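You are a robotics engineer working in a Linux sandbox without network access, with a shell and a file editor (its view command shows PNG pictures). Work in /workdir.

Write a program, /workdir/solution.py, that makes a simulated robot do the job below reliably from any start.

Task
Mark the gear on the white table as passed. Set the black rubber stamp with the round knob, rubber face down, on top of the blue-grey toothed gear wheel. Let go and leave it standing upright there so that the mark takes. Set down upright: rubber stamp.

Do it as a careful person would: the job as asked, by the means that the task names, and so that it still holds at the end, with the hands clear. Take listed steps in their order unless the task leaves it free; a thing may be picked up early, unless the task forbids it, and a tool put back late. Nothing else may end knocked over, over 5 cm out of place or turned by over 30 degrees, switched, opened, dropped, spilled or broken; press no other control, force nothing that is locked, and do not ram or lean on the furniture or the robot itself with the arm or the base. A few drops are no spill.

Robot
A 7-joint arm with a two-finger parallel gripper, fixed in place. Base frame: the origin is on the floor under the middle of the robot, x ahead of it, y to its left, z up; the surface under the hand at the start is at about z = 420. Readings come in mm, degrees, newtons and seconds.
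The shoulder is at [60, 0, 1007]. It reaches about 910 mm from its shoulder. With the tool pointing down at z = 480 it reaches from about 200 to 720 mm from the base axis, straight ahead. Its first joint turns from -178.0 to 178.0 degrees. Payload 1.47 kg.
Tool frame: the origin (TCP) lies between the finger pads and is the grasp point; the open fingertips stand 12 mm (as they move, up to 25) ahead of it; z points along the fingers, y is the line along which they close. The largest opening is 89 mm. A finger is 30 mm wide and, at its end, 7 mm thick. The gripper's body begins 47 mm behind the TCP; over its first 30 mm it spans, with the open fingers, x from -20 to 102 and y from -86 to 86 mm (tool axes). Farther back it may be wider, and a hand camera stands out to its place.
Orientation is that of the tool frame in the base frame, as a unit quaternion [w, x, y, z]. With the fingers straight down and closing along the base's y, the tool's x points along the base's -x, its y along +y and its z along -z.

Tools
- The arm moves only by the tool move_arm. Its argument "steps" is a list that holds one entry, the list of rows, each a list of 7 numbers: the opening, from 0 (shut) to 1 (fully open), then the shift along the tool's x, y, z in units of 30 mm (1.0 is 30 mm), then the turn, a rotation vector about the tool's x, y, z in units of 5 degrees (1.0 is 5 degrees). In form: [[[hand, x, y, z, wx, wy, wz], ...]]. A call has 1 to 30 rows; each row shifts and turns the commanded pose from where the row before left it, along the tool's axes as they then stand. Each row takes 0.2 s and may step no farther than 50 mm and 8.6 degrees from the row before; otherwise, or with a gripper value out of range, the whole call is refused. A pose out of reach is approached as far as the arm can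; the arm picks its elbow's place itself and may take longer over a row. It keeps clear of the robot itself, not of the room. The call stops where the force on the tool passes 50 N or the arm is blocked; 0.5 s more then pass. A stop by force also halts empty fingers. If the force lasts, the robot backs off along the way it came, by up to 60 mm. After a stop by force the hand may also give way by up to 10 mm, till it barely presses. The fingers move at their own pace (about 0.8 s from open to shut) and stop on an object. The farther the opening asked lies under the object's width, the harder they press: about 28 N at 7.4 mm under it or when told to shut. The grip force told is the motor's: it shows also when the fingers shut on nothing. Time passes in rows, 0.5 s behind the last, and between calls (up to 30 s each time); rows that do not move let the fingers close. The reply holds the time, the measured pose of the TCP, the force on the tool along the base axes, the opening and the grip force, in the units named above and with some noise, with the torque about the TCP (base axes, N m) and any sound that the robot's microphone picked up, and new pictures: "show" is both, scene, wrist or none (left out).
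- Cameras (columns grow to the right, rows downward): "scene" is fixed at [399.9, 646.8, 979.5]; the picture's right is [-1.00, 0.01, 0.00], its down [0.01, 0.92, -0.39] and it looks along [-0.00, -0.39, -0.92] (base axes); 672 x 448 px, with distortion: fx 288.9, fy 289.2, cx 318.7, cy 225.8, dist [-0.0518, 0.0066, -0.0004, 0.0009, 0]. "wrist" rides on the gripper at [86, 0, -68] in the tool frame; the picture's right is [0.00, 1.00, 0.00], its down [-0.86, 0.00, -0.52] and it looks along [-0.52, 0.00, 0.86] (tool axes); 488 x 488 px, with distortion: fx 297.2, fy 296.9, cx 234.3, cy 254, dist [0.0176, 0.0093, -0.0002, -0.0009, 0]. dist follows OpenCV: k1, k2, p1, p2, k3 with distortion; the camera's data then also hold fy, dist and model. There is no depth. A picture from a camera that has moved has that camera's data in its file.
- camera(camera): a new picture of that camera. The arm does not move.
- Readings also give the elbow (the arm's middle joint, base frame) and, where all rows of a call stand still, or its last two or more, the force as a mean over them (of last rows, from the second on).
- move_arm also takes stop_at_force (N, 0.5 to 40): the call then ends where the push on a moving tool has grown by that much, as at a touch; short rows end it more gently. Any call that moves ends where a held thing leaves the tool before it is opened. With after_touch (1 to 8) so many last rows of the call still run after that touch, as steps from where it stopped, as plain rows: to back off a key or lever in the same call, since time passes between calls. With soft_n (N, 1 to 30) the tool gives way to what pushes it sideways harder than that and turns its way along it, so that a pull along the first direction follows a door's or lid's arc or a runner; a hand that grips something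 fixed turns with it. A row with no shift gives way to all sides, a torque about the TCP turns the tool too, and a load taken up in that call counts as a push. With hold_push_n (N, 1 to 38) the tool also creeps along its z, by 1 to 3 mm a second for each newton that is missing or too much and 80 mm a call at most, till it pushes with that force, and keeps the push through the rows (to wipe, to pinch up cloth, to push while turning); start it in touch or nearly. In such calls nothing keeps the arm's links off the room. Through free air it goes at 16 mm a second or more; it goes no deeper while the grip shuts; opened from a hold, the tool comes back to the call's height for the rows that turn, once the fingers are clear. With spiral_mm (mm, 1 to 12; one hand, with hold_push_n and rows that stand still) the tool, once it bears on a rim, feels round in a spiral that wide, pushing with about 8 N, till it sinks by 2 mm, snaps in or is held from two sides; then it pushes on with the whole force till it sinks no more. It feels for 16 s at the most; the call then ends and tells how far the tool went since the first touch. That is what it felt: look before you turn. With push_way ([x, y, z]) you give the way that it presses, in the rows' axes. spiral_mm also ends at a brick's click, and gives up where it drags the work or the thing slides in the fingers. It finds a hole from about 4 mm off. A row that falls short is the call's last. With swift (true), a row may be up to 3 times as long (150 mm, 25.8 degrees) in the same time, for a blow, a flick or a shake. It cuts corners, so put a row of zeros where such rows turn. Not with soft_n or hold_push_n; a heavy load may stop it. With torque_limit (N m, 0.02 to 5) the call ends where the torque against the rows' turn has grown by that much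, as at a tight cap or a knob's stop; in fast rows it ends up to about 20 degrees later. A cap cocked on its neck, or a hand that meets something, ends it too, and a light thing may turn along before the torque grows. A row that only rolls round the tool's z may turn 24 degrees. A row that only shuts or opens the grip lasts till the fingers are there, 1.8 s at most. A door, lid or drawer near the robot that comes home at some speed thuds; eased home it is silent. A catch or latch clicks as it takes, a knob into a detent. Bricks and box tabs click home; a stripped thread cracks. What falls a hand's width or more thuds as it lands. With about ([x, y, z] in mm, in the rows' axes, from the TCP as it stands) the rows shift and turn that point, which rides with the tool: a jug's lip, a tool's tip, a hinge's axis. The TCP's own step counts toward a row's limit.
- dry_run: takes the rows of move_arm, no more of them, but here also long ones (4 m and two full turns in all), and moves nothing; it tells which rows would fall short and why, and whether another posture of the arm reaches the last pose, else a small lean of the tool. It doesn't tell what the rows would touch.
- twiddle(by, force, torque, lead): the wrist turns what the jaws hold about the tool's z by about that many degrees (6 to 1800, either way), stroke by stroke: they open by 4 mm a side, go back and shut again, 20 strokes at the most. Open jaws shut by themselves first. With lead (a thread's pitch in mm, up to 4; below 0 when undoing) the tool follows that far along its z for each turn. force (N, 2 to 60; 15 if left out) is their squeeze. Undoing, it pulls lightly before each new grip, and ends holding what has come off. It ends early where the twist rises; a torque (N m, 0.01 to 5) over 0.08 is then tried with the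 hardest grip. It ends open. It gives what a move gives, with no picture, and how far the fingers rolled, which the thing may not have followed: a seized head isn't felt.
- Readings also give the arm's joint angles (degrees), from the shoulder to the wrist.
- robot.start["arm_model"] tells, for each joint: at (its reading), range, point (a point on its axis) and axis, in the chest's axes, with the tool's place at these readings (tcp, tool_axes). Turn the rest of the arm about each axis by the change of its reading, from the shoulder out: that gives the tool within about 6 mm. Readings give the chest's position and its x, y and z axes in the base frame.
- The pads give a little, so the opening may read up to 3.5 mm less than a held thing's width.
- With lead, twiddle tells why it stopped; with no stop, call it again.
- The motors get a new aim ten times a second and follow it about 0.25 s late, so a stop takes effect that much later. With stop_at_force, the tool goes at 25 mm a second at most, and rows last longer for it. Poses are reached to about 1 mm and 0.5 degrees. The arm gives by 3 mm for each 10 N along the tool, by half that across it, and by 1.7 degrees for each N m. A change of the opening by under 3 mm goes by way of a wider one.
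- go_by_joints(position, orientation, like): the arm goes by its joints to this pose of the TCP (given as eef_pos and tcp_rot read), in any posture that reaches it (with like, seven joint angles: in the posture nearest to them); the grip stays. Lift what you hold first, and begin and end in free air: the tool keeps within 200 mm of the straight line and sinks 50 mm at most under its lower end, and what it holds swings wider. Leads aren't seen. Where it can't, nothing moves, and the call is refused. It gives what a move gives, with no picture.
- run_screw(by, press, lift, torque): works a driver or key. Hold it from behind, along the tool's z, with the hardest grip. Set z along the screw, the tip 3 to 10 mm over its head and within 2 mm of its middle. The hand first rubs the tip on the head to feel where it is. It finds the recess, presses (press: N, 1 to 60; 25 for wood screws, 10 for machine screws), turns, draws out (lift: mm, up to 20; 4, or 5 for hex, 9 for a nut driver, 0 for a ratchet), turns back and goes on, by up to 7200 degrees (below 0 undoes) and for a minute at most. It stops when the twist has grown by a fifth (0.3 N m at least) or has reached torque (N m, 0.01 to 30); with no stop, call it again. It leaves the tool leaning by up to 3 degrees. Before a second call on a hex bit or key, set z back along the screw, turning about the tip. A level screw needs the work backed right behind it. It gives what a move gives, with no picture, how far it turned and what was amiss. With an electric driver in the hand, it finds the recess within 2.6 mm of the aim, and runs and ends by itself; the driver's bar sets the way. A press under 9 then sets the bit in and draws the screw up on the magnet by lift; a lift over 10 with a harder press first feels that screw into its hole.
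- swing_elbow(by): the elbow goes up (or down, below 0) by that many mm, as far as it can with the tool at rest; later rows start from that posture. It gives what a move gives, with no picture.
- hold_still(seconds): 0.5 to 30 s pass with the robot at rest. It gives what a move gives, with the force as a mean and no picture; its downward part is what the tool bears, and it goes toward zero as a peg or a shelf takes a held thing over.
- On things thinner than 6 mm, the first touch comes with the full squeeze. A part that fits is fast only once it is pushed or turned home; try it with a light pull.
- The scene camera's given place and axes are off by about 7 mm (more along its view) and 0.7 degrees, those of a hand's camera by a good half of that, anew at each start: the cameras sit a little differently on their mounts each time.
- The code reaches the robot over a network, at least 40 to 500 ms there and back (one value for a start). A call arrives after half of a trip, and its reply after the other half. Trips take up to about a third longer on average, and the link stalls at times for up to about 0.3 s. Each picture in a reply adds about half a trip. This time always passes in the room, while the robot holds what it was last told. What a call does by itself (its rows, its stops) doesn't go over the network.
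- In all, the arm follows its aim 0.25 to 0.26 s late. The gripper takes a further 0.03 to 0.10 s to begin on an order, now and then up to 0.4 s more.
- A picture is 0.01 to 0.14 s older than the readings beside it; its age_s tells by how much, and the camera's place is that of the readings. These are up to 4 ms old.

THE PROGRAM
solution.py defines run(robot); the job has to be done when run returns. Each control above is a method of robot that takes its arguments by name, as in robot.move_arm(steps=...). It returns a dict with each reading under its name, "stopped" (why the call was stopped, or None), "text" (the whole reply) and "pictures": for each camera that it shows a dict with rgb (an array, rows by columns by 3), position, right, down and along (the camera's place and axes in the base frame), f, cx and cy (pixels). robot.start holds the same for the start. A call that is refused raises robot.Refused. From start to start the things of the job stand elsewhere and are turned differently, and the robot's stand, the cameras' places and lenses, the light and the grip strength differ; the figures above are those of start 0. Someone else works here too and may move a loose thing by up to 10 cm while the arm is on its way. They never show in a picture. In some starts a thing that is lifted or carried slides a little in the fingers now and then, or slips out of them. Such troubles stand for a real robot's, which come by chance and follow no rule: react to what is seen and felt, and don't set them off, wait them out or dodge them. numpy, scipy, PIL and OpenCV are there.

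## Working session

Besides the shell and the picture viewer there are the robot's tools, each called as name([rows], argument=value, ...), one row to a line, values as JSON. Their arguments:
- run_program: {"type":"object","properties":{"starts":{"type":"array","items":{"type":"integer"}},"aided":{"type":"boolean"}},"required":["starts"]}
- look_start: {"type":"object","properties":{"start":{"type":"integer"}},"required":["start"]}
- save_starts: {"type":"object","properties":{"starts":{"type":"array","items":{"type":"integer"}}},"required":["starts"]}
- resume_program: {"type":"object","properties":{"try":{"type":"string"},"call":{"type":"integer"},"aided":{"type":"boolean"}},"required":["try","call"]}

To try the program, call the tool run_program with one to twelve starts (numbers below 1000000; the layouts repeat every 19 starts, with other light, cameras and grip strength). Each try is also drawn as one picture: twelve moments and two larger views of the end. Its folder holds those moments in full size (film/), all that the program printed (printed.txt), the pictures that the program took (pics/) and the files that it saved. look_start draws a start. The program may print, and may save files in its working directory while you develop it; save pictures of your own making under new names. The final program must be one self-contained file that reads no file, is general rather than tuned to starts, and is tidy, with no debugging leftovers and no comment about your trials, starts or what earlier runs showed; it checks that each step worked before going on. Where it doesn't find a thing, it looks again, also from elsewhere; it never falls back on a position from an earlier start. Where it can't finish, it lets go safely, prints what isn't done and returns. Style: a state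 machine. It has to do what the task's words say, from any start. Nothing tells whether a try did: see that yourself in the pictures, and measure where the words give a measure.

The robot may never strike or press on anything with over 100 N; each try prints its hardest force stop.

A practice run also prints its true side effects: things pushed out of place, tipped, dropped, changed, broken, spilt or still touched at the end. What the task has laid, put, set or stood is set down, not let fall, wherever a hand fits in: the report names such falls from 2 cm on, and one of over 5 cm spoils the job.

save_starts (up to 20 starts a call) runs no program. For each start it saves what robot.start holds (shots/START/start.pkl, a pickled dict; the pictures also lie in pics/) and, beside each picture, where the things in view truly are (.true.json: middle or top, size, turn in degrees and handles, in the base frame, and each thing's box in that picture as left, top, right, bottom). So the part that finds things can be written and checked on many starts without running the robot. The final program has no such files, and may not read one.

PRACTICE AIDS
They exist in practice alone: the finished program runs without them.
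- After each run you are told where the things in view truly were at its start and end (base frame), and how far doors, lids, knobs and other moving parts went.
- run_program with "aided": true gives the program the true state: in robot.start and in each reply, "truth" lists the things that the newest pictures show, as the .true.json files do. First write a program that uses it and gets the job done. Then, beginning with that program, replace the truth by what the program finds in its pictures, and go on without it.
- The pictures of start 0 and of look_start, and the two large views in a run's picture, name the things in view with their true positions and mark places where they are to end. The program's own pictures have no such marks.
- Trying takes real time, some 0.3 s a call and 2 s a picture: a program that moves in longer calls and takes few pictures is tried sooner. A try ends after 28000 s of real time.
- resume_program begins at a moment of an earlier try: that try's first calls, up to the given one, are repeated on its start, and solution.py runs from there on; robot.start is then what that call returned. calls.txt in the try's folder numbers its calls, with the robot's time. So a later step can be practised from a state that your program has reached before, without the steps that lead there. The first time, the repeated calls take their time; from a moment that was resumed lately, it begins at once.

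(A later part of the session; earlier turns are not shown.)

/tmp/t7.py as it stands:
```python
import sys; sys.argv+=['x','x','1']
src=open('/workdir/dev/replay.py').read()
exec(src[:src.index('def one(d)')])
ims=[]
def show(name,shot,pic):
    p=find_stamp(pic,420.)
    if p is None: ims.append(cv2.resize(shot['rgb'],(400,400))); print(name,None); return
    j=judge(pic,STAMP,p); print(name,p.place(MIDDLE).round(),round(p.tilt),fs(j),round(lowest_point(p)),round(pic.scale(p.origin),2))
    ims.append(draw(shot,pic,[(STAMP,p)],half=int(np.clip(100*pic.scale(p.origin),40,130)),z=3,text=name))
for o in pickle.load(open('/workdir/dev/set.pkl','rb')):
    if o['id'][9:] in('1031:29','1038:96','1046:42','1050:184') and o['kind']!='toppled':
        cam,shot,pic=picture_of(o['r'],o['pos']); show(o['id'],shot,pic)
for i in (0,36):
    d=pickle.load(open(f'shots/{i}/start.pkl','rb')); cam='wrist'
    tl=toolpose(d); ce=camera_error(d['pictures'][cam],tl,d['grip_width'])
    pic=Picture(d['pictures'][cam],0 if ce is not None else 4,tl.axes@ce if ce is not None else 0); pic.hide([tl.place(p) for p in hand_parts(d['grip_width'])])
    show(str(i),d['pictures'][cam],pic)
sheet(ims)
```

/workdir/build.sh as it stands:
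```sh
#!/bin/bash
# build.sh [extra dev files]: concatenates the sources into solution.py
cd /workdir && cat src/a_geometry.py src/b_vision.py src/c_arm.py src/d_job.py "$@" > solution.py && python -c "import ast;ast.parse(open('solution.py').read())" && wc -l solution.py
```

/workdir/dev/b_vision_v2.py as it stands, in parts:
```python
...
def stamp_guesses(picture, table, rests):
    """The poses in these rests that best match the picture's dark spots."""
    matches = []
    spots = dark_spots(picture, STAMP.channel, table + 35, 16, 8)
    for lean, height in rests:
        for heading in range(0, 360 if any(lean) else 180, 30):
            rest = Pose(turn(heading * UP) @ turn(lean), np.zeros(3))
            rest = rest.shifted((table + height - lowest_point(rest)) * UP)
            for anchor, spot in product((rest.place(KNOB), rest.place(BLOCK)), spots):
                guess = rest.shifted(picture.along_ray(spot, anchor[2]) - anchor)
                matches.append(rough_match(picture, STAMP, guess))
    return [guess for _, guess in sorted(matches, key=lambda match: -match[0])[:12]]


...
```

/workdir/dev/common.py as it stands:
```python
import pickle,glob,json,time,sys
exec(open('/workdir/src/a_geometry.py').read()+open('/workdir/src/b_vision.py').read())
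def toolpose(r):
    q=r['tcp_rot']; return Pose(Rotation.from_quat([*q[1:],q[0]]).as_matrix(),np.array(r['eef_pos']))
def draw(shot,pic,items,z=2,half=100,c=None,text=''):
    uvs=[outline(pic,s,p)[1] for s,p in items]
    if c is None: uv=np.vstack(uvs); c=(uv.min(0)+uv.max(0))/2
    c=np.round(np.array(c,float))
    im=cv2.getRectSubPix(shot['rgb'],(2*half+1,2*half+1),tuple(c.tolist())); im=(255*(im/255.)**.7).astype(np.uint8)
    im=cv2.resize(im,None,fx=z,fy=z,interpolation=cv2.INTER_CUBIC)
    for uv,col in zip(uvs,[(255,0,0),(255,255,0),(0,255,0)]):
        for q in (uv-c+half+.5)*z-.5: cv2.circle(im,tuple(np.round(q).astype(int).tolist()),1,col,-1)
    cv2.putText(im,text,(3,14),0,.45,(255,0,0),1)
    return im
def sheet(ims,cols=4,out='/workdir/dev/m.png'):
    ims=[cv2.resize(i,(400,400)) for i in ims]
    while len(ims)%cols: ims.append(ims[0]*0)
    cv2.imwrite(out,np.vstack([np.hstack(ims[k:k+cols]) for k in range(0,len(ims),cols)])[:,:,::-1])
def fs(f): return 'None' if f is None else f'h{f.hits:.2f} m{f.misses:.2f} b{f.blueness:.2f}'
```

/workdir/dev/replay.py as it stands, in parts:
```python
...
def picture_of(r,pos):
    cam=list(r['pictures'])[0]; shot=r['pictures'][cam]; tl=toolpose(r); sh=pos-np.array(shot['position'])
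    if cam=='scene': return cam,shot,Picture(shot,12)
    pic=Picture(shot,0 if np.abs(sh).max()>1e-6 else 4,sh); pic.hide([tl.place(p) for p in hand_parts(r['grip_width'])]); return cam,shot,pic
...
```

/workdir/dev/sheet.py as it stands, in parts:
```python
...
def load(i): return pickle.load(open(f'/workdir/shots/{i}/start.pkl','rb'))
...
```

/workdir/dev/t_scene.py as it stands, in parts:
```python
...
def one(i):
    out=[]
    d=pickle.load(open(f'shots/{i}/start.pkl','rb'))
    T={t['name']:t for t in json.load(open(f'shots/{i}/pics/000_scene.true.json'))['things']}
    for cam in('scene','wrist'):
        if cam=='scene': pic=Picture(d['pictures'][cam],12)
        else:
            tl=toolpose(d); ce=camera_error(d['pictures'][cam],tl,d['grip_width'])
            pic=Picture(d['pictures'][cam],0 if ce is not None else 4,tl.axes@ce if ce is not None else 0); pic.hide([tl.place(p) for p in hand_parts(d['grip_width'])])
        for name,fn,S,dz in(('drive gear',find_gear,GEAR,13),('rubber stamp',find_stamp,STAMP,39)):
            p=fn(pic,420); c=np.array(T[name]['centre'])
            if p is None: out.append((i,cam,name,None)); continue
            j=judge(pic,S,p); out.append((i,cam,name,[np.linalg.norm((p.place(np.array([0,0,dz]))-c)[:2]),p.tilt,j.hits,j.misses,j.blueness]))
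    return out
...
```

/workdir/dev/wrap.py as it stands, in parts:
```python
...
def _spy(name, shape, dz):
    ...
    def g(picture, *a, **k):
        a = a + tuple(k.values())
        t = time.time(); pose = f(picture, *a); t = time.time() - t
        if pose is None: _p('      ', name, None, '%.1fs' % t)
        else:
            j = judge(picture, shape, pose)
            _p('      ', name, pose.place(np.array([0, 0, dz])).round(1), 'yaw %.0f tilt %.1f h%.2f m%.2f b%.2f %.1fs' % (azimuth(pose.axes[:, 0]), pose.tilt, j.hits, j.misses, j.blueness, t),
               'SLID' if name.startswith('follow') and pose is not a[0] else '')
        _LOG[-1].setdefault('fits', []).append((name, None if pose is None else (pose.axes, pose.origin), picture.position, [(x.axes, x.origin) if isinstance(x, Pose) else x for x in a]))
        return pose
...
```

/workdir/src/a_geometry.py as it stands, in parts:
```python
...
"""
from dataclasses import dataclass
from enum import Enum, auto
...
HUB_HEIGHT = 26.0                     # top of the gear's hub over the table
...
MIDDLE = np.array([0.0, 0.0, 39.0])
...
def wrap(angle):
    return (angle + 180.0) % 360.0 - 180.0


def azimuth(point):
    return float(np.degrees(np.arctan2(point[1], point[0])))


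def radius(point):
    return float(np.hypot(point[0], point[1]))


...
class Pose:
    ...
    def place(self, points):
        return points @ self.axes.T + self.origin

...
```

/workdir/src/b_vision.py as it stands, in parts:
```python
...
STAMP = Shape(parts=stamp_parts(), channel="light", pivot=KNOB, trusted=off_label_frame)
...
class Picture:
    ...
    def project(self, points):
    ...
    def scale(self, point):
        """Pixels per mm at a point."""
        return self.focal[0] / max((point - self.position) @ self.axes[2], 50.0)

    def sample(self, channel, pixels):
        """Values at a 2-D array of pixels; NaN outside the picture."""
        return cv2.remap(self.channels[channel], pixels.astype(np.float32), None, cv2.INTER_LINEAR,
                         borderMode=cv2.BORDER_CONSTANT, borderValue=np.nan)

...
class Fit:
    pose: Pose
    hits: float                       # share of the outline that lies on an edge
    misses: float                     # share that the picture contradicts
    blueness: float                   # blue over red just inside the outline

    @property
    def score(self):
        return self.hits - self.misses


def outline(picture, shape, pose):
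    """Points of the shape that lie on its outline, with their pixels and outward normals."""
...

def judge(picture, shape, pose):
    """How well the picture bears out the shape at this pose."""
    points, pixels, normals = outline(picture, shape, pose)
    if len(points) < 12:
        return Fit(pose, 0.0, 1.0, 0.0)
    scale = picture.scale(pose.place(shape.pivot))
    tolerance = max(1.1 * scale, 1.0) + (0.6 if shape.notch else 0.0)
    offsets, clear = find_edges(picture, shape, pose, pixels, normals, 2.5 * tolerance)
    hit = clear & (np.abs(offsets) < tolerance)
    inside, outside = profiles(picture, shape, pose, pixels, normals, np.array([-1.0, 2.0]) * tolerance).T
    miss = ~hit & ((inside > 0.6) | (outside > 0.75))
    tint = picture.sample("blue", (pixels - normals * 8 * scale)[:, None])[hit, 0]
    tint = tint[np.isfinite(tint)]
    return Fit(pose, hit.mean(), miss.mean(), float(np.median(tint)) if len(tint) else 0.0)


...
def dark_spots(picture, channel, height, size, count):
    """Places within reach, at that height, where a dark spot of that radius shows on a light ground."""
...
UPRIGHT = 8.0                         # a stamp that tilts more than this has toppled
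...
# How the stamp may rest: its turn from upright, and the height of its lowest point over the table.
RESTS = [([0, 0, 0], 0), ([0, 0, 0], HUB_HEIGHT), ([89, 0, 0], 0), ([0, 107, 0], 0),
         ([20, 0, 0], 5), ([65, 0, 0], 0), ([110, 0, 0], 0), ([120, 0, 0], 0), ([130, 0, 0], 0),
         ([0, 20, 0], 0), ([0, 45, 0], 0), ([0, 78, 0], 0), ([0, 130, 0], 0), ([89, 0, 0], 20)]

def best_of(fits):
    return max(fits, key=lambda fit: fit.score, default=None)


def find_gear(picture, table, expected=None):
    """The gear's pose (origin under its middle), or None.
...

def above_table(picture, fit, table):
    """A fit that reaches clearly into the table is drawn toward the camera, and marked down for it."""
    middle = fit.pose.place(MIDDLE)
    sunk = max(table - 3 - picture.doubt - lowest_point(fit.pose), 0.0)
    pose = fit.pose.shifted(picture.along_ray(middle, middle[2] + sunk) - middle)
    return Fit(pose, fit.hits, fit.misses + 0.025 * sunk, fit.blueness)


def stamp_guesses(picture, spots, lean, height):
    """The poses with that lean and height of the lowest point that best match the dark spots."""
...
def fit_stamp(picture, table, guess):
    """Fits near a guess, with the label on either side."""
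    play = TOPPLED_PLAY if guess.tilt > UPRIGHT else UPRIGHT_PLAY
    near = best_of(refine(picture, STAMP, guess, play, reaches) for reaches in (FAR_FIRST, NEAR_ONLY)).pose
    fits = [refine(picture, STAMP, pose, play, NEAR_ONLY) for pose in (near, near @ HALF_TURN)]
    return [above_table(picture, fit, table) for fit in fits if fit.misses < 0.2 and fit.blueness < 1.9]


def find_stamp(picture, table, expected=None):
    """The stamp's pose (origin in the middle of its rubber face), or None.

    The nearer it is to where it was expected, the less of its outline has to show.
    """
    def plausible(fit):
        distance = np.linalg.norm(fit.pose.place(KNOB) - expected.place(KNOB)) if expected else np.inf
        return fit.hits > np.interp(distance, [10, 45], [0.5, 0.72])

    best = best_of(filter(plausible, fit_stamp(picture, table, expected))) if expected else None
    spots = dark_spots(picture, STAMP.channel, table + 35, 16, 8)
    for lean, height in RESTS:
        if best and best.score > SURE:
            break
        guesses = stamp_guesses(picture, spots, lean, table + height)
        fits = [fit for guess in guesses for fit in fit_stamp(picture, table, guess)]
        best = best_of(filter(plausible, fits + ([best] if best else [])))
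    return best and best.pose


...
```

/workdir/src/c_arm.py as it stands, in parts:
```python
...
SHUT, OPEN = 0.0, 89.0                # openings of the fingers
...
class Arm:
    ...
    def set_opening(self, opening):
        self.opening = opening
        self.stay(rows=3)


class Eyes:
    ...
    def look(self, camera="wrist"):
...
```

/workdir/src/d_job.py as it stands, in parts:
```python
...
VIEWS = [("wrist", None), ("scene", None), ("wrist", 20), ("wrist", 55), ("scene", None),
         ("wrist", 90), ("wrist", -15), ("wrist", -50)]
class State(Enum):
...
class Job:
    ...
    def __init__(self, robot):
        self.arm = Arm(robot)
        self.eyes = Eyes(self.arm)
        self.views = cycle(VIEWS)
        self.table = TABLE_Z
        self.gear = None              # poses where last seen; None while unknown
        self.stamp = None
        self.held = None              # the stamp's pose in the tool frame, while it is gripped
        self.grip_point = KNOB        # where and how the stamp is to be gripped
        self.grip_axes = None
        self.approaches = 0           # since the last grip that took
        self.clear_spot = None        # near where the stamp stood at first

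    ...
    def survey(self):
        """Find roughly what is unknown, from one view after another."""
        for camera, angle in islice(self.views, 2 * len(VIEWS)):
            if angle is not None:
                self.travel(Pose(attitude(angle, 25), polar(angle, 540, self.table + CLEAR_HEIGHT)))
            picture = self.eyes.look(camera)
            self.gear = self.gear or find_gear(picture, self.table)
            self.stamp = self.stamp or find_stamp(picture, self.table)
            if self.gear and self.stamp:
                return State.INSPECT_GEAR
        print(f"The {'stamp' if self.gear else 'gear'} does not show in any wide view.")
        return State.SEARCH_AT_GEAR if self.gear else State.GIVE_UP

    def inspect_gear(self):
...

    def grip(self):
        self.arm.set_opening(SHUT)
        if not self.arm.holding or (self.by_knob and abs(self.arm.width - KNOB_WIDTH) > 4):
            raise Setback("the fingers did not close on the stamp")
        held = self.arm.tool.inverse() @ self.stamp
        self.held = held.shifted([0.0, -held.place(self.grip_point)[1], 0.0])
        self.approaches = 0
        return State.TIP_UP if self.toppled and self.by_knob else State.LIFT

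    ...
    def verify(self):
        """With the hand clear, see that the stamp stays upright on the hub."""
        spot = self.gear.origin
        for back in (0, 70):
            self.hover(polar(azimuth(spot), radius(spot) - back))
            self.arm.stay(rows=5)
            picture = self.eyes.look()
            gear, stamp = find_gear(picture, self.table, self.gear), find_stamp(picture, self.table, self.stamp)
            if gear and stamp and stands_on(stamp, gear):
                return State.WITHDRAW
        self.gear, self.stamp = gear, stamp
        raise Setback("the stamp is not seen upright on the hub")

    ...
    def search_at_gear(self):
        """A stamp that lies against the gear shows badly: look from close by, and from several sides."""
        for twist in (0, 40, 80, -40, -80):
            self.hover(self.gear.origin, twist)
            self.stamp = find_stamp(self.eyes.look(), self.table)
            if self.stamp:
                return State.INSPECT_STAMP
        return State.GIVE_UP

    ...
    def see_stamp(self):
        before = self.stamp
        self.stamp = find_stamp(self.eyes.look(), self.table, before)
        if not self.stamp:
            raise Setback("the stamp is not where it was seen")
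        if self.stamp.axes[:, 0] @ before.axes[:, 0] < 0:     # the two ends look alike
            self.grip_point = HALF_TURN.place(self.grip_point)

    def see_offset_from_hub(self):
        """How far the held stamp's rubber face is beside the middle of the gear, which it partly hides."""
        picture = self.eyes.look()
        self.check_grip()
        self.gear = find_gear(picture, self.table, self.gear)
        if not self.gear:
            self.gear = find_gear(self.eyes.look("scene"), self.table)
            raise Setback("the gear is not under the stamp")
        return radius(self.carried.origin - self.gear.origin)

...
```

View /workdir/dev/m.png

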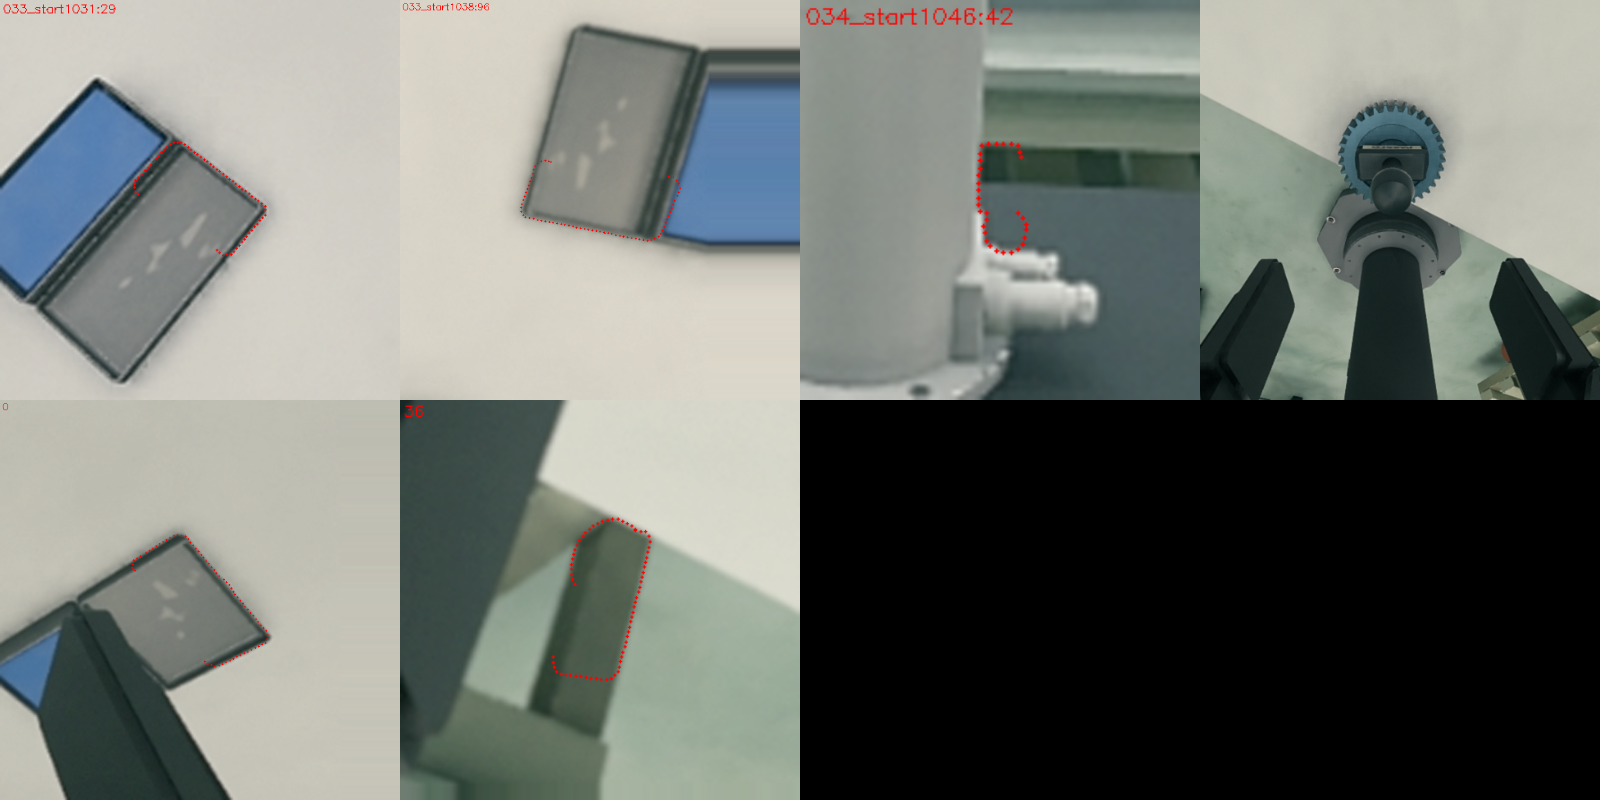

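```bash
cd /workdir && export OMP_NUM_THREADS=1 && python - <<'EOF'
p='src/b_vision.py'; s=open(p).read()
def rep(old,new):
    global s
    assert s.count(old)==1,old; s=s.replace(old,new)
rep('''    return [above_table(picture, fit, table) for fit in fits if fit.misses < 0.2 and fit.blueness < 1.9]
''','''    return [above_table(picture, fit, table) for fit in fits
            if fit.misses < 0.2 and fit.blueness < 1.9 and shows_knob(picture, fit.pose)]
''')
rep('''def above_table(''','''def shows_knob(picture, stamp):
    """Seen from its rubber face, the stamp is a mere rectangle and can't be told from other things."""
    sight = stamp.origin - picture.position
    return stamp.axes[:, 2] @ sight < 0.87 * np.linalg.norm(sight)


def above_table(''')
open(p,'w').write(s)
EOF
python /tmp/t7.py; cat dev/t_false.py | head -30
```

```text
033_start1031:29 None
033_start1038:96 None
034_start1046:42 [ -27. -617.  441.] 106 h0.73 m0.00 b1.30 418 0.27
034_start1050:184 None
0 [540. 444. 486.] 54 h0.72 m0.05 b1.08 439 0.93
36 [841.   2. 459.] 80 h0.73 m0.00 b1.04 423 0.59
"""best false fits: the true thing is blanked out of the picture"""
exec(open('/workdir/dev/common.py').read())
from multiprocessing import Pool
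is_stamp=lambda f:f.hits>.4 and f.misses<.25 and f.blueness<1.9
is_gear=lambda f:f.hits>.3 and f.misses<.2 and 1.1<f.blueness<2.7
def one(i):
    d=pickle.load(open(f'shots/{i}/start.pkl','rb')); out=[]
    T={t['name']:t for t in json.load(open(f'shots/{i}/pics/000_scene.true.json'))['things']}
    for cam in('scene','wrist'):
        for name,fn,S,R in(('drive gear',find_gear,GEAR,85),('rubber stamp',find_stamp,STAMP,70)):
            pic=Picture(d['pictures'][cam],12 if cam=='scene' else 4)
            if cam=='wrist': pic.hide([toolpose(d).place(p) for p in hand_parts(89)])
            c=np.array(T[name]['centre'])
            if (c-pic.position)@pic.axes[2]>120: pic.hide([lathe((-R*.7,R),(R*.7,R))+c])
            p=fn(pic,420)
            if p is not None:
                j=judge(pic,S,p); out.append((i,cam,name,j.hits,j.misses,j.blueness,p.tilt,draw(d['pictures'][cam],pic,[(S,p)],z=4,half=50,text=f'{i} {cam} {name[:5]} {fs(j)}')))
    return out
if __name__=='__main__':
    with Pool(2) as P: res=sum(P.map(one,range(38)),[])
    ims=[]
    for n in('drive gear','rubber stamp'):
        rr=sorted([r for r in res if r[2]==n],key=lambda r:r[4]-r[3]); print(n,len(rr))
        for r in rr[:22]: print(r[:2],np.round(r[3:7],2))
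        ims+=[r[7] for r in rr[:8]]
    sheet(ims)
```

```bash
cd /workdir && export OMP_NUM_THREADS=1 && python - <<'EOF'
p='src/b_vision.py'; s=open(p).read()
def rep(old,new):
    global s
    assert s.count(old)==1,old; s=s.replace(old,new)
a=s.index('RESTS = ['); b=s.index('def best_of')
s=s[:a]+'''UPRIGHT_RESTS = [([0, 0, 0], 0), ([0, 0, 0], HUB_HEIGHT)]
ALL_RESTS = UPRIGHT_RESTS + [([89, 0, 0], 0), ([0, 107, 0], 0), ([20, 0, 0], 5), ([89, 0, 0], 20),
                             *(([angle, 0, 0], 0) for angle in (65, 110, 120, 130)),
                             *(([0, angle, 0], 0) for angle in (20, 45, 78, 130))]


'''+s[b:]
rep('def find_stamp(picture, table, expected=None):','def find_stamp(picture, table, rests, expected=None):')
rep('for lean, height in RESTS:','for lean, height in rests:')
open(p,'w').write(s)
p='src/d_job.py'; s=open(p).read()
rep('''        self.held = None              # the stamp's pose''','''        self.rests = UPRIGHT_RESTS    # how the stamp is sought, until it has been handled or missed
        self.held = None              # the stamp's pose''')
rep('islice(self.views, 2 * len(VIEWS))','islice(self.views, len(VIEWS))')
rep('self.stamp or find_stamp(picture, self.table)','self.stamp or find_stamp(picture, self.table, self.rests)')
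rep('''        return State.SEARCH_AT_GEAR if self.gear else State.GIVE_UP
''','''        if self.rests is UPRIGHT_RESTS:
            self.rests = ALL_RESTS
            return State.SURVEY
        return State.SEARCH_AT_GEAR if self.gear else State.GIVE_UP
''')
rep('''    def grip(self):
        self.arm.set_opening(SHUT)
''','''    def grip(self):
        self.rests = ALL_RESTS
        self.arm.set_opening(SHUT)
''')
rep('''            gear, stamp = find_gear(picture, self.table, self.gear), find_stamp(picture, self.table, self.stamp)
''','''            gear = find_gear(picture, self.table, self.gear)
            stamp = find_stamp(picture, self.table, self.rests, self.stamp)
''')
rep('find_stamp(self.eyes.look(), self.table)','find_stamp(self.eyes.look(), self.table, self.rests)')
rep('find_stamp(self.eyes.look(), self.table, before)','find_stamp(self.eyes.look(), self.table, self.rests, before)')
open(p,'w').write(s)
EOF
sed -i 's/find_stamp(pic,420.)/find_stamp(pic,420.,ALL_RESTS)/' dev/t_var.py dev/t_fresh.py /tmp/t7.py
sed -i 's/p=fn(pic,420)/p=fn(pic,420,*([ALL_RESTS] if fn is find_stamp else []))/' dev/t_false.py
sed -i 's/p=fn(pic,420)/p=fn(pic,420,*([UPRIGHT_RESTS] if fn is find_stamp else []))/' dev/t_scene.py
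cat > dev/t_dark.py <<'EOF'
import sys; sys.argv=sys.argv[:1]+['x','x','1']
src=open('/workdir/dev/replay.py').read()
exec(src[:src.index('def one(d)')])
def dark(pic,p):
    pts,px,n=outline(pic,STAMP,p); sc=pic.scale(p.origin)
    axis=pic.sample('light',pic.project(p.place(np.array([[0,0,z] for z in range(45,72,3)])))[None])[0]
    return np.nanmedian(pic.sample('light',(px-n*5*sc)[None])[0]), np.nanmedian(axis)
def one(o):
    cam,shot,pic=picture_of(o['r'],o['pos']); out=[]
    spots=dark_spots(pic,STAMP.channel,455,16,8)
    if not len(spots): return out
    fits=[f for lean,h in ALL_RESTS for g in stamp_guesses(pic,spots,lean,420+h) for f in fit_stamp(pic,420,g) if f.hits>.62]
    near=lambda f:o['centre'] is not None and radius(f.pose.place(MIDDLE)-o['centre'])<45
    for good in(True,False):
        b=best_of([f for f in fits if near(f)==good])
        if b: out.append((good,cam,o['id'],round(b.hits,2),round(b.misses,2),*np.round(dark(pic,b.pose),2),round(b.pose.tilt),b.pose.place(MIDDLE).round().tolist()))
    return out
if __name__=='__main__':
    S=pickle.load(open('/workdir/dev/set.pkl','rb'))
    S=[o for o in S if o['kind']=='absent']+[o for o in S if o['kind']!='absent'][::2]
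    with Pool(4) as P: res=sum(P.map(one,S,1),[])
    g=np.array([r[5:7] for r in res if r[0]]); print(len(g),np.nanpercentile(g,[0,50,90,98,100],axis=0).T)
    for r in sorted([r for r in res if not r[0]],key=lambda r:-r[3])[:20]: print(*r[1:])
EOF
timeout 575 python dev/t_dark.py
```

```text
90 [[0.18000001 0.25999999 0.29099999 0.33660001 0.41      ]
 [0.18000001 0.34       0.42099999 0.46220001 0.47      ]]
scene 028_start1015:2 0.82 0.04 0.15 0.12 77 [518.0, 340.0, 460.0]
wrist 035_start1056:37 0.76 0.0 0.41 0.38 132 [428.0, 443.0, 452.0]
scene 034_start1046:42 0.73 0.0 0.37 0.38 106 [-27.0, -617.0, 441.0]
wrist 028_start1011:37 0.72 0.0 0.25 0.39 48 [715.0, -266.0, 469.0]
wrist 033_start1038:96 0.72 0.0 0.47 0.46 119 [552.0, 367.0, 444.0]
wrist 033_start1029:1 0.71 0.0 0.19 0.19 50 [602.0, -76.0, 471.0]
wrist 033_start1031:28 0.71 0.01 0.47 0.47 127 [496.0, 442.0, 451.0]
wrist 035_start1061:42 0.71 0.0 0.24 0.32 47 [731.0, -241.0, 468.0]
scene 035_start1028:35 0.7 0.02 0.19 0.14 87 [664.0, 203.0, 454.0]
wrist 035_start1055:78 0.69 0.16 0.49 0.5 123 [660.0, 64.0, 446.0]
wrist 033_start1040:1 0.68 0.0 0.31 0.29 83 [712.0, 40.0, 461.0]
wrist 023_start77:25 0.68 0.01 0.45 0.51 23 [514.0, -174.0, 477.0]
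wrist 028_start1021:1 0.68 0.0 0.19 0.31 78 [605.0, -207.0, 456.0]
wrist 025_start93:1 0.67 0.0 0.43 0.5 27 [536.0, 241.0, 467.0]
wrist 033_start1041:6 0.67 0.03 0.49 0.56 23 [516.0, 362.0, 487.0]
wrist 025_start91:49 0.66 0.01 0.46 0.54 23 [516.0, 360.0, 484.0]
wrist 033_start1027:86 0.65 0.08 0.15 0.16 44 [148.0, 252.0, 467.0]
wrist 035_start1056:1 0.65 0.02 0.32 0.33 79 [688.0, 215.0, 458.0]
wrist 025_start90:27 0.65 0.28 0.19 0.16 55 [284.0, 247.0, 458.0]
scene 028_start1011:33 0.65 0.0 0.24 0.37 82 [423.0, 352.0, 461.0]
```

```bash
cd /workdir && export OMP_NUM_THREADS=1 && python - <<'EOF'
p='src/b_vision.py'; s=open(p).read()
def rep(old,new):
    global s
    assert s.count(old)==1,old; s=s.replace(old,new)
a=s.index('def shows_knob'); b=s.index('def above_table')
s=s[:a]+'''def looks_like_stamp(picture, fit):
    """A toppled stamp has so many outlines that it must also be black, and show its knob."""
    sight = fit.pose.origin - picture.position
    shows_knob = fit.pose.axes[:, 2] @ sight < 0.87 * np.linalg.norm(sight)
    distinct = fit.pose.tilt < UPRIGHT or (shows_knob and fit.lightness < 0.39)
    return distinct and fit.misses < 0.2 and fit.blueness < 1.9


'''+s[b:]
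rep('''    return [above_table(picture, fit, table) for fit in fits
            if fit.misses < 0.2 and fit.blueness < 1.9 and shows_knob(picture, fit.pose)]
''','''    return [above_table(picture, fit, table) for fit in fits if looks_like_stamp(picture, fit)]
''')
rep('''    return Fit(pose, fit.hits, fit.misses + 0.025 * sunk, fit.blueness)
''','''    return replace(fit, pose=pose, misses=fit.misses + 0.025 * sunk)
''')
rep('''    hits: float                       # share of the outline that lies on an edge
    misses: float                     # share that the picture contradicts
    blueness: float                   # blue over red just inside the outline
''','''    hits: float = 0.0                 # share of the outline that lies on an edge
    misses: float = 1.0               # share that the picture contradicts
    blueness: float = 0.0             # blue over red just inside the outline
    lightness: float = 0.0            # brightness there
''')
rep("return Fit(pose, 0.0, 1.0, 0.0)","return Fit(pose)")
rep('''    tint = picture.sample("blue", (pixels - normals * 8 * scale)[:, None])[hit, 0]
    tint = tint[np.isfinite(tint)]
    return Fit(pose, hit.mean(), miss.mean(), float(np.median(tint)) if len(tint) else 0.0)
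''','''    blue = picture.sample("blue", (pixels - normals * 8 * scale)[:, None])[hit]
    light = picture.sample("light", (pixels - normals * 5 * scale)[:, None])
    return Fit(pose, hit.mean(), miss.mean(), seen_median(blue), seen_median(light))
''')
rep('''def judge(''','''def seen_median(values):
    seen = values[np.isfinite(values)]
    return float(np.median(seen)) if len(seen) else 0.0


def judge(''')
open(p,'w').write(s)
p='src/a_geometry.py'; s=open(p).read()
rep('from dataclasses import dataclass','from dataclasses import dataclass, replace')
open(p,'w').write(s)
EOF
sed -i 's/j.misses,j.blueness\]/j.misses,j.blueness,j.lightness]/' dev/t_scene.py
(python dev/t_scene.py; python dev/t_var.py 0 toppled,absent,upright) > /tmp/var2.txt 2>&1 & sleep 578; cat /tmp/var2.txt
```

```text
('scene', 'drive gear') 59
[[ 1.1   3.3  12.7  27.36 43.54]
 [ 0.    0.    0.    0.    0.  ]
 [ 0.75  1.    1.    1.    1.  ]
 [ 0.    0.    0.    0.    0.16]
 [ 1.3   1.46  1.69  1.92  2.32]
 [ 0.26  0.31  0.51  0.76  0.86]]
('scene', 'rubber stamp') 59
[[ 1.48  3.03 11.58 21.5  33.32]
 [ 0.05  0.16  0.36  0.93  1.6 ]
 [ 0.84  0.94  1.    1.    1.  ]
 [ 0.    0.    0.    0.    0.06]
 [ 1.15  1.21  1.32  1.42  1.49]
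 [ 0.16  0.21  0.28  0.36  0.41]]
('wrist', 'rubber stamp') 42
[[0.14 0.51 2.14 4.33 5.26]
 [0.11 0.22 0.52 0.98 1.45]
 [0.75 0.89 0.99 1.   1.  ]
 [0.   0.   0.   0.01 0.04]
 [1.2  1.26 1.36 1.44 1.56]
 [0.18 0.21 0.28 0.36 0.39]]
('wrist', 'drive gear') 24
[[0.18 1.01 2.78 4.23 5.37]
 [0.   0.   0.   0.   0.  ]
 [0.71 0.84 1.   1.   1.  ]
 [0.   0.   0.   0.   0.  ]
 [1.47 1.5  1.65 1.89 2.01]
 [0.27 0.39 0.48 0.61 0.63]]
== 0
('absent', 'scene') 2 ok 1 wrong 1 t 12.8 []
('absent', 'wrist') 44 ok 44 wrong 0 t 14.2 []
('toppled', 'scene') 9 ok 4 wrong 4 t 9.0 (array([13.3, 15.1]), array([0.9, 1.4]))
('toppled', 'wrist') 119 ok 116 wrong 0 t 5.0 (array([2. , 3.6]), array([1.7, 3.8]))
('upright', 'scene') 8 ok 8 wrong 0 t 0.7 (array([11.6, 16.5]), array([0.6, 0.9]))
('upright', 'wrist') 46 ok 45 wrong 0 t 1.2 (array([1.5, 3.5]), array([0.5, 1.1]))
['1011:30', '1011:33!', '1028:35', '1028:213', '1028:35!', '1046:37!', '1046:42!', '1050:184', '1028:35!', '1028:44']
```

```bash
cd /workdir && sed -i 's/fit.lightness < 0.39/fit.lightness < 0.45/' src/b_vision.py && python - <<'EOF'
p='/workdir/dev/wrap.py'; s=open(p).read()
s=s.replace("for x in a]))","for x in a if not isinstance(x, list)]))").replace("b%.2f %.1fs' % (azimuth(pose.axes[:, 0]), pose.tilt, j.hits, j.misses, j.blueness, t)","b%.2f l%.2f %.1fs' % (azimuth(pose.axes[:, 0]), pose.tilt, j.hits, j.misses, j.blueness, j.lightness, t)")
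open(p,'w').write(s)
EOF
./build.sh dev/wrap.py dev/scn_lay.py
```

```text
1128 solution.py
```

run_program(starts=[1028,1061,1062,1063,1064,1065,1066,1067,1068,1069,1070,1071], aided=true)

```text
start 1028: the program ran to its end; ended at 265 s after 126 calls; force stops 0; side effects: none; picture: runs/036_start1028/film.png
truly, at the start (base frame, mm): rubber stamp middle [506.0, 295.0, 459.0], turned 74.0 degrees; drive gear middle [148.0, 514.0, 433.0], turned -15.0 degrees
truly, at the end (base frame, mm): rubber stamp middle [147.0, 515.0, 485.0], turned -15.0 degrees; drive gear middle [148.0, 514.0, 433.0], turned -15.0 degrees
CARRY: dev lay
TIP_UP: the stamp has slipped out of the fingers
DESCEND: the stamp is not where it was seen
Done: the stamp stands upright on the gear.

start 1061: the program ran to its end; ended at 201 s after 145 calls; force stops 0; side effects: none; picture: runs/036_start1061/film.png
truly, at the start (base frame, mm): rubber stamp middle [713.0, 154.0, 459.0], turned -75.0 degrees; drive gear middle [284.0, 366.0, 433.0], turned -87.0 degrees
truly, at the end (base frame, mm): rubber stamp middle [282.0, 365.0, 485.0], turned -37.0 degrees; drive gear middle [284.0, 366.0, 433.0], turned -86.0 degrees
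CARRY: the arm does not reach that far
ALIGN: the gear is not under the stamp
ALIGN: the gear is not under the stamp
ALIGN: the gear is not under the stamp
ALIGN: the gear is not under the stamp
ALIGN: the gear is not under the stamp
ALIGN: the gear is not under the stamp
ALIGN: the gear is not under the stamp
ALIGN: the gear is not under the stamp
ALIGN: the gear is not under the stamp
ALIGN: the gear is not under the stamp
Done: the stamp stands upright on the gear.

start 1062: the program ran to its end; ended at 155 s after 85 calls; force stops 0; side effects: none; picture: runs/036_start1062/film.png
truly, at the start (base frame, mm): rubber stamp middle [634.0, -24.0, 459.0], turned -112.0 degrees; drive gear middle [392.0, 554.0, 433.0], turned 118.0 degrees; ink pad middle [609.0, 227.0, 428.0], turned 45.0 degrees
truly, at the end (base frame, mm): rubber stamp middle [393.0, 552.0, 485.0], turned -129.0 degrees; drive gear middle [392.0, 554.0, 433.0], turned 118.0 degrees
CARRY: dev drop
Done: the stamp stands upright on the gear.

start 1063: the program ran to its end; ended at 1460 s after 828 calls; force stops 0; side effects: none; picture: runs/036_start1063/film.png
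truly, at the start (base frame, mm): rubber stamp middle [289.0, 370.0, 459.0], turned -53.0 degrees; drive gear middle [103.0, 522.0, 433.0], turned -25.0 degrees; ink pad middle [492.0, 498.0, 428.0], turned 45.0 degrees
truly, at the end (base frame, mm): rubber stamp middle [288.0, 372.0, 459.0], turned -143.0 degrees; drive gear middle [103.0, 522.0, 433.0], turned -25.0 degrees; ink pad middle [492.0, 498.0, 428.0], turned 45.0 degrees
CARRY: dev drop
LIFT: the stamp has slipped out of the fingers
LIFT: the stamp has slipped out of the fingers
Not done: the stamp could not be seen to stand upright on the gear.

start 1064: the program ran to its end; ended at 161 s after 78 calls; force stops 0; side effects: none; picture: runs/036_start1064/film.png
truly, at the start (base frame, mm): rubber stamp middle [570.0, 151.0, 459.0], turned 155.0 degrees; drive gear middle [204.0, 651.0, 433.0], turned 159.0 degrees; ink pad middle [637.0, 467.0, 428.0], turned 45.0 degrees
truly, at the end (base frame, mm): rubber stamp middle [205.0, 652.0, 485.0], turned -30.0 degrees; drive gear middle [204.0, 651.0, 433.0], turned 159.0 degrees
CARRY: dev lay
Done: the stamp stands upright on the gear.

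start 1065: the program ran to its end; ended at 228 s after 107 calls; force stops 0; side effects: none; picture: runs/036_start1065/film.png
truly, at the start (base frame, mm): rubber stamp middle [417.0, -141.0, 459.0], turned 66.0 degrees; drive gear middle [674.0, 17.0, 433.0], turned 13.0 degrees; ink pad middle [550.0, -184.0, 428.0], turned 0.0 degrees
truly, at the end (base frame, mm): rubber stamp middle [674.0, 17.0, 485.0], turned 93.0 degrees; drive gear middle [674.0, 18.0, 433.0], turned 13.0 degrees; ink pad middle [550.0, -184.0, 428.0], turned 0.0 degrees
CARRY: dev lay
DESCEND: the stamp has moved
Done: the stamp stands upright on the gear.

start 1066: the program ran to its end; ended at 165 s after 93 calls; force stops 0; side effects: none; picture: runs/036_start1066/film.png
truly, at the start (base frame, mm): rubber stamp middle [506.0, 295.0, 459.0], turned 74.0 degrees; drive gear middle [148.0, 514.0, 433.0], turned -15.0 degrees; ink pad middle [519.0, 490.0, 428.0], turned 45.0 degrees
truly, at the end (base frame, mm): rubber stamp middle [147.0, 514.0, 485.0], turned 173.0 degrees; drive gear middle [148.0, 514.0, 433.0], turned -15.0 degrees
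CARRY: dev lay
TIP_UP: the stamp has slipped out of the fingers
TIP_UP: the stamp has slipped out of the fingers
Done: the stamp stands upright on the gear.

start 1067: the program ran to its end; ended at 127 s after 68 calls; force stops 0; side effects: none; picture: runs/036_start1067/film.png
truly, at the start (base frame, mm): rubber stamp middle [433.0, 594.0, 459.0], turned 33.0 degrees; drive gear middle [266.0, 496.0, 433.0], turned 85.0 degrees
truly, at the end (base frame, mm): rubber stamp middle [267.0, 497.0, 485.0], turned 144.0 degrees; drive gear middle [266.0, 496.0, 433.0], turned 85.0 degrees; ink pad middle [550.0, 510.0, 428.0], turned 45.0 degrees
CARRY: dev drop
Done: the stamp stands upright on the gear.

start 1068: the program ran to its end; ended at 197 s after 101 calls; force stops 0; side effects: none; picture: runs/036_start1068/film.png
truly, at the start (base frame, mm): rubber stamp middle [455.0, 292.0, 459.0], turned 28.0 degrees; drive gear middle [400.0, 486.0, 433.0], turned 18.0 degrees
truly, at the end (base frame, mm): rubber stamp middle [400.0, 486.0, 485.0], turned -39.0 degrees; drive gear middle [400.0, 486.0, 433.0], turned 18.0 degrees
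CARRY: dev lay
TIP_UP: the stamp has slipped out of the fingers
Done: the stamp stands upright on the gear.

start 1069: the program ran to its end; ended at 197 s after 89 calls; force stops 0; side effects: none; picture: runs/036_start1069/film.png
truly, at the start (base frame, mm): rubber stamp middle [388.0, 189.0, 459.0], turned 68.0 degrees; drive gear middle [115.0, 438.0, 433.0], turned -37.0 degrees; ink pad middle [550.0, 451.0, 428.0], turned 45.0 degrees
truly, at the end (base frame, mm): rubber stamp middle [114.0, 437.0, 485.0], turned 140.0 degrees; drive gear middle [115.0, 438.0, 433.0], turned -37.0 degrees
CARRY: dev drop
CARRY: the stamp has slipped out of the fingers
Done: the stamp stands upright on the gear.

start 1070: the program ran to its end; ended at 92 s after 53 calls; force stops 1, the hardest at 64 N; side effects: none; picture: runs/036_start1070/film.png
truly, at the start (base frame, mm): rubber stamp middle [427.0, 71.0, 459.0], turned -129.0 degrees; drive gear middle [481.0, 484.0, 433.0], turned 79.0 degrees
truly, at the end (base frame, mm): rubber stamp middle [480.0, 483.0, 485.0], turned 179.0 degrees; drive gear middle [481.0, 484.0, 433.0], turned 79.0 degrees
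CARRY: dev lay
Done: the stamp stands upright on the gear.

start 1071: the program ran to its end; ended at 124 s after 67 calls; force stops 0; side effects: none; picture: runs/036_start1071/film.png
truly, at the start (base frame, mm): rubber stamp middle [274.0, 263.0, 459.0], turned 21.0 degrees; drive gear middle [173.0, 530.0, 433.0], turned -88.0 degrees
truly, at the end (base frame, mm): rubber stamp middle [172.0, 529.0, 485.0], turned -19.0 degrees; drive gear middle [173.0, 530.0, 433.0], turned -88.0 degrees
CARRY: dev drop
Done: the stamp stands upright on the gear.
```

```bash
cd /workdir && f() { cut -c1-200 | sed "s/F \[[^]]*\]//; s/('G'.*)//"; }; echo 1063; sed -n 24,135p runs/036_start1063/trace.txt | f | grep -v "^   [0-9.]* [0-9] [nw] .* w [58][0-9]\." | head -70; echo 1070; grep -n -B4 -A3 "stopped in row.*\(pass\|force on the tool w\)\|F \[.*[456][0-9]\.[0-9]" runs/036_start1070/trace.txt | cut -c1-200 | head -20; grep -n "DEV\|stopped" runs/036_start1070/trace.txt | cut -c1-250
```

```text
1063
   23.2 3 n [288 370 482] w 30.6 27.4  q [ 70  68  -4 110  54   4 -37] ('S', [289.0, 370.0, 459.0], -53.0, 0)    
LIFT
   25.5 4 n [290 372 527] w 30.6 27.7  q [ 73  60  -6 116  52   7 -35] ('S', [290.0, 372.0, 504.0], -53.0, 0)    
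DEV LAY drop at the rim
   28.8 7 n [163 511 528] w 30.6 28.1  q [ 96  66 -14  99  41  20 -21] ('S', [164.0, 511.0, 504.0], -33.0, 0)    
RECOVER
INSPECT_STAMP
       find_stamp [223.3 468.7 442.6] yaw 150 tilt 108.1 h0.98 m0.00 b1.39 l0.21 2.3s 
DESCEND
   44.2 11 n [240 457 559] w 88.7 0.1  q [ 74  56  -3 112  14  12 -92] ('S', [223.0, 468.0, 443.0], 150.0, 108)    
       find_stamp [222.3 468.2 442.6] yaw -28 tilt 108.1 h0.96 m0.00 b1.37 l0.22 0.2s 
GRIP
   55.8 3 n [238 458 448] w 31.5 27.6  q [ 72  76  -1  96  12   7 -91] ('S', [223.0, 467.0, 443.0], 149.0, 108)    
TIP_UP
   57.2 3 n [238 458 448] w 31.5 27.6  q [ 72  76  -1  96  12   7 -91] ('S', [223.0, 467.0, 443.0], 149.0, 108)    
   58.6 3 n [238 458 448] w 31.5 1.7  q [ 72  76  -1  96  12   7 -91] ('S', [223.0, 467.0, 443.0], 149.0, 108)    
   60.0 3 n [238 458 448] w 31.5 2.6  q [ 72  76  -1  96  12   7 -91] ('S', [223.0, 467.0, 443.0], 149.0, 108)    
   63.0 11 n [240 458 535] w 31.5 1.9  q [ 73  61  -2 109  13  10 -92] ('S', [235.0, 461.0, 500.0], -32.0, 24)    
   67.6 19 n [307 587 536] w 31.5 2.0  q [ 35 106  52  85   7 -52 -67] ('S', [315.0, 604.0, 503.0], -120.0, 26)    
   69.2 3 n [306 588 535] w 31.5 25.0  q [ 35 106  52  85   7 -53 -67] ('S', [314.0, 604.0, 502.0], -120.0, 26)    
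SET_ASIDE
   73.3 15 n [286 368 537] w 31.5 24.3  q [ 16  87  49 122  44 -57 -75] ('S', [284.0, 367.0, 499.0], -130.0, 6)    
   78.2 30 n [286 368 500] w 31.5 25.1  q [ 18  92  46 116  40 -56 -74] ('S', [284.0, 367.0, 462.0], -130.0, 5)  stopped in row 20: the force on the tool
   79.4 28 n [286 368 500] w 31.5 25.3  q [ 18  92  46 116  40 -56 -74] ('S', [284.0, 367.0, 462.0], -130.0, 5)  stopped in row 2: the force on the tool 
INSPECT_GEAR
       find_gear [102.9 522.  433.1] yaw -0 tilt 0.0 h1.00 m0.00 b1.69 l0.56 0.1s 
INSPECT_STAMP
       find_stamp [286.3 368.9 459.2] yaw 49 tilt 0.3 h1.00 m0.00 b1.43 l0.24 0.1s 
DESCEND
       find_stamp [286.3 368.3 459.2] yaw 49 tilt 0.4 h1.00 m0.00 b1.50 l0.21 0.1s 
       find_stamp [286.6 368.8 459.4] yaw 49 tilt 0.6 h1.00 m0.00 b1.64 l0.18 0.2s 
GRIP
   104.1 3 n [286 368 482] w 31.2 28.3  q [  28   93   49   87   89  -49 -115] ('S', [286.0, 368.0, 459.0], -131.0, 0)    
LIFT
   105.7 4 n [286 369 527] w 31.2 27.9  q [  25   88   52   94   90  -52 -114] ('S', [286.0, 369.0, 504.0], -131.0, 0)    
   dry: short
SET_ASIDE
   107.3 1 n [287 370 526] w 31.2 28.3  q [  25   87   51   94   89  -51 -113] ('S', [287.0, 370.0, 504.0], -131.0, 1)    
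   112.8 30 n [288 370 482] w 31.2 27.9  q [  28   93   49   87   88  -48 -115] ('S', [288.0, 370.0, 459.0], -131.0, 0)  stopped in row 24: the force on
   114.2 20 n [288 370 482] w 31.2 27.8  q [  28   93   48   87   88  -48 -115] ('S', [289.0, 370.0, 459.0], -131.0, 0)  stopped in row 3: the force on the
INSPECT_GEAR
       find_gear [103.  522.3 433. ] yaw 0 tilt 0.0 h1.00 m0.00 b1.69 l0.57 0.2s 
INSPECT_STAMP
       find_stamp [287.2 370.2 458.4] yaw 49 tilt 0.7 h1.00 m0.00 b1.43 l0.24 0.1s 
DESCEND
       find_stamp [287.1 370.  459.2] yaw 49 tilt 0.6 h1.00 m0.00 b1.52 l0.21 0.1s 
       find_stamp [287.6 370.3 459.5] yaw 49 tilt 0.5 h1.00 m0.00 b1.65 l0.17 0.1s 
GRIP
   139.2 3 n [287 370 482] w 30.9 27.5  q [  29   93   49   86   90  -49 -117] ('S', [287.0, 369.0, 459.0], -131.0, 0)    
LIFT
   140.8 4 n [287 370 527] w 30.9 28.2  q [  26   87   51   93   91  -50 -115] ('S', [287.0, 369.0, 503.0], -131.0, 0)    
   dry: short
SET_ASIDE
   142.7 1 n [287 370 527] w 30.9 28.0  q [  26   86   50   94   90  -50 -113] ('S', [287.0, 370.0, 504.0], -132.0, 1)    
   148.4 30 n [288 371 482] w 30.9 27.7  q [  29   93   49   86   88  -48 -115] ('S', [287.0, 370.0, 459.0], -136.0, 0)  stopped in row 24: the force on 
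   149.8 20 n [288 370 482] w 30.9 28.4  q [  29   93   48   86   88  -48 -115] ('S', [288.0, 370.0, 459.0], -136.0, 0)  stopped in row 3: the force on th
INSPECT_GEAR
       find_gear [102.9 521.9 433.4] yaw 0 tilt 0.0 h1.00 m0.00 b1.70 l0.56 0.1s 
INSPECT_STAMP
       find_stamp [287.5 370.3 458.7] yaw 44 tilt 0.7 h1.00 m0.00 b1.43 l0.24 0.1s 
DESCEND
       find_stamp [287.6 370.6 459.5] yaw 44 tilt 0.4 h1.00 m0.00 b1.53 l0.21 0.1s 
       find_stamp [287.7 370.6 459.7] yaw 44 tilt 0.3 h1.00 m0.00 b1.63 l0.17 0.1s 
GRIP
   174.7 3 n [287 370 483] w 31.0 28.0  q [  29   93   49   86   89  -49 -116] ('S', [287.0, 370.0, 459.0], -136.0, 0)    
1070
1-SURVEY
2:   0.8 1 w [154 452 731] w 88.6 0.1 F [0.7, -0.2, 0.5] q [  77   24    2  130   -2   26 -101] ('S', [427.0, 71.0, 459.0], -129.0, 0) ('G', [481.0, 484.0, 433.0])   
3-       find_gear [486.8 484.  429.4] yaw 0 tilt 0.0 h1.00 m0.00 b1.87 l0.38 0.2s 
4-       find_stamp None 0.9s
5:   2.7 1 s [154 452 731] w 88.6 0.0 F [0.0, 0.1, -0.2] q [  77   24    2  130   -2   26 -101] ('S', [427.0, 71.0, 459.0], -129.0, 0) ('G', [481.0, 484.0, 433.0])   
6-       find_stamp [416.8  58.4 459.2] yaw -129 tilt 0.5 h0.97 m0.00 b1.29 l0.29 0.4s 
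7-INSPECT_GEAR
8:   7.6 19 n [489 482 601] w 88.6 0.0 F [0.6, 0.4, 1.0] q [ 65  69 -20  79  35  32 -16] ('S', [427.0, 71.0, 459.0], -129.0, 0) ('G', [481.0, 484.0, 433.0])   
9:   8.4 1 w [488 482 601] w 88.6 0.1 F [0.6, -0.3, -0.4] q [ 65  69 -20  79  35  32 -16] ('S', [427.0, 71.0, 459.0], -129.0, 0) ('G', [481.0, 484.0, 433.0])   
10-       find_gear [479.2 482.1 432.6] yaw -0 tilt 0.0 h1.00 m0.00 b1.63 l0.65 0.1s 
11-INSPECT_STAMP
12:   12.3 15 n [418  62 599] w 88.6 0.1 F [0.4, 0.2, 0.0] q [ 26  43  -5 135  68   4 -54] ('S', [427.0, 71.0, 459.0], -129.0, 0) ('G', [481.0, 484.0, 433.0])   
13:   13.1 1 w [418  61 598] w 88.6 0.0 F [-0.1, -1.4, -0.5] q [ 26  43  -5 135  68   4 -54] ('S', [427.0, 71.0, 459.0], -129.0, 0) ('G', [481.0, 484.0, 433.0])   
14-       find_stamp [426.2  69.9 458.4] yaw -129 tilt 0.3 h1.00 m0.00 b1.36 l0.30 0.1s 
15-DESCEND
16:   15.3 2 n [424  69 591] w 88.6 0.0 F [-0.6, -0.7, 0.2] q [-21  59  37 141  48 -40 -57] ('S', [427.0, 71.0, 459.0], -129.0, 0) ('G', [481.0, 484.0, 433.0])   
17:   18.2 6 n [426  70 535] w 88.6 0.1 F [-0.3, 0.0, 0.4] q [-20  71  34 134  41 -44 -56] ('S', [427.0, 71.0, 459.0], -129.0, 0) ('G', [481.0, 484.0, 433.0])   
18:   19.8 1 w [426  70 535] w 88.6 0.1 F [-0.1, -0.8, 0.0] q [-20  71  34 134  41 -43 -56] ('S', [427.0, 71.0, 459.0], -129.0, 0) ('G', [481.0, 484.0, 433.0])   
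19-       find_stamp [426.6  70.1 458.7] yaw -129 tilt 0.1 h1.00 m0.00 b1.40 l0.26 0.1s 
20:   22.8 6 n [426  70 483] w 88.6 0.1 F [0.5, 0.4, 0.0] q [-17  80  30 126  35 -44 -54] ('S', [427.0, 71.0, 459.0], -129.0, 0) ('G', [481.0, 484.0, 433.0])   
30:   36.6 6 n [550  78 461] w 32.0 23.6 F [-1.6, 0.4, 5.8] q [ 26  77  -9  95  69   6 -53] ('S', [562.0, 80.0, 459.0], -126.0, 0) ('G', [481.0, 484.0, 433.0]) stopped in row 6: the force on the tool passed its limit at   
32:DEV LAY at 0.37 [-27. -94.   0.] side 1 twist 102
34:   43.1 15 n [725  78 509] w 30.7 27.6 F [0.1, -0.2, -0.3] q [ 30  90 -29  65  75  21  60] ('S', [734.0, 67.0, 461.0], 140.0, 3) ('G', [481.0, 484.0, 433.0]) stopped in row 2: the force on the tool changed by as much a  
64:   79.5 30 n [478 481 508] w 30.2 27.9 F [0.4, -0.5, 0.4] q [ 62  80  -9  77  50   5 -32] ('S', [480.0, 483.0, 485.0], 179.0, 0) ('G', [481.0, 484.0, 433.0]) stopped in row 11: the force on the tool changed by as much   
65:   80.7 30 n [478 482 508] w 30.2 27.9 F [-0.7, 0.5, -0.1] q [ 62  81  -9  77  50   5 -32] ('S', [480.0, 483.0, 485.0], 179.0, 0) ('G', [481.0, 484.0, 433.0]) stopped in row 3: the force on the tool changed by as much a  
```

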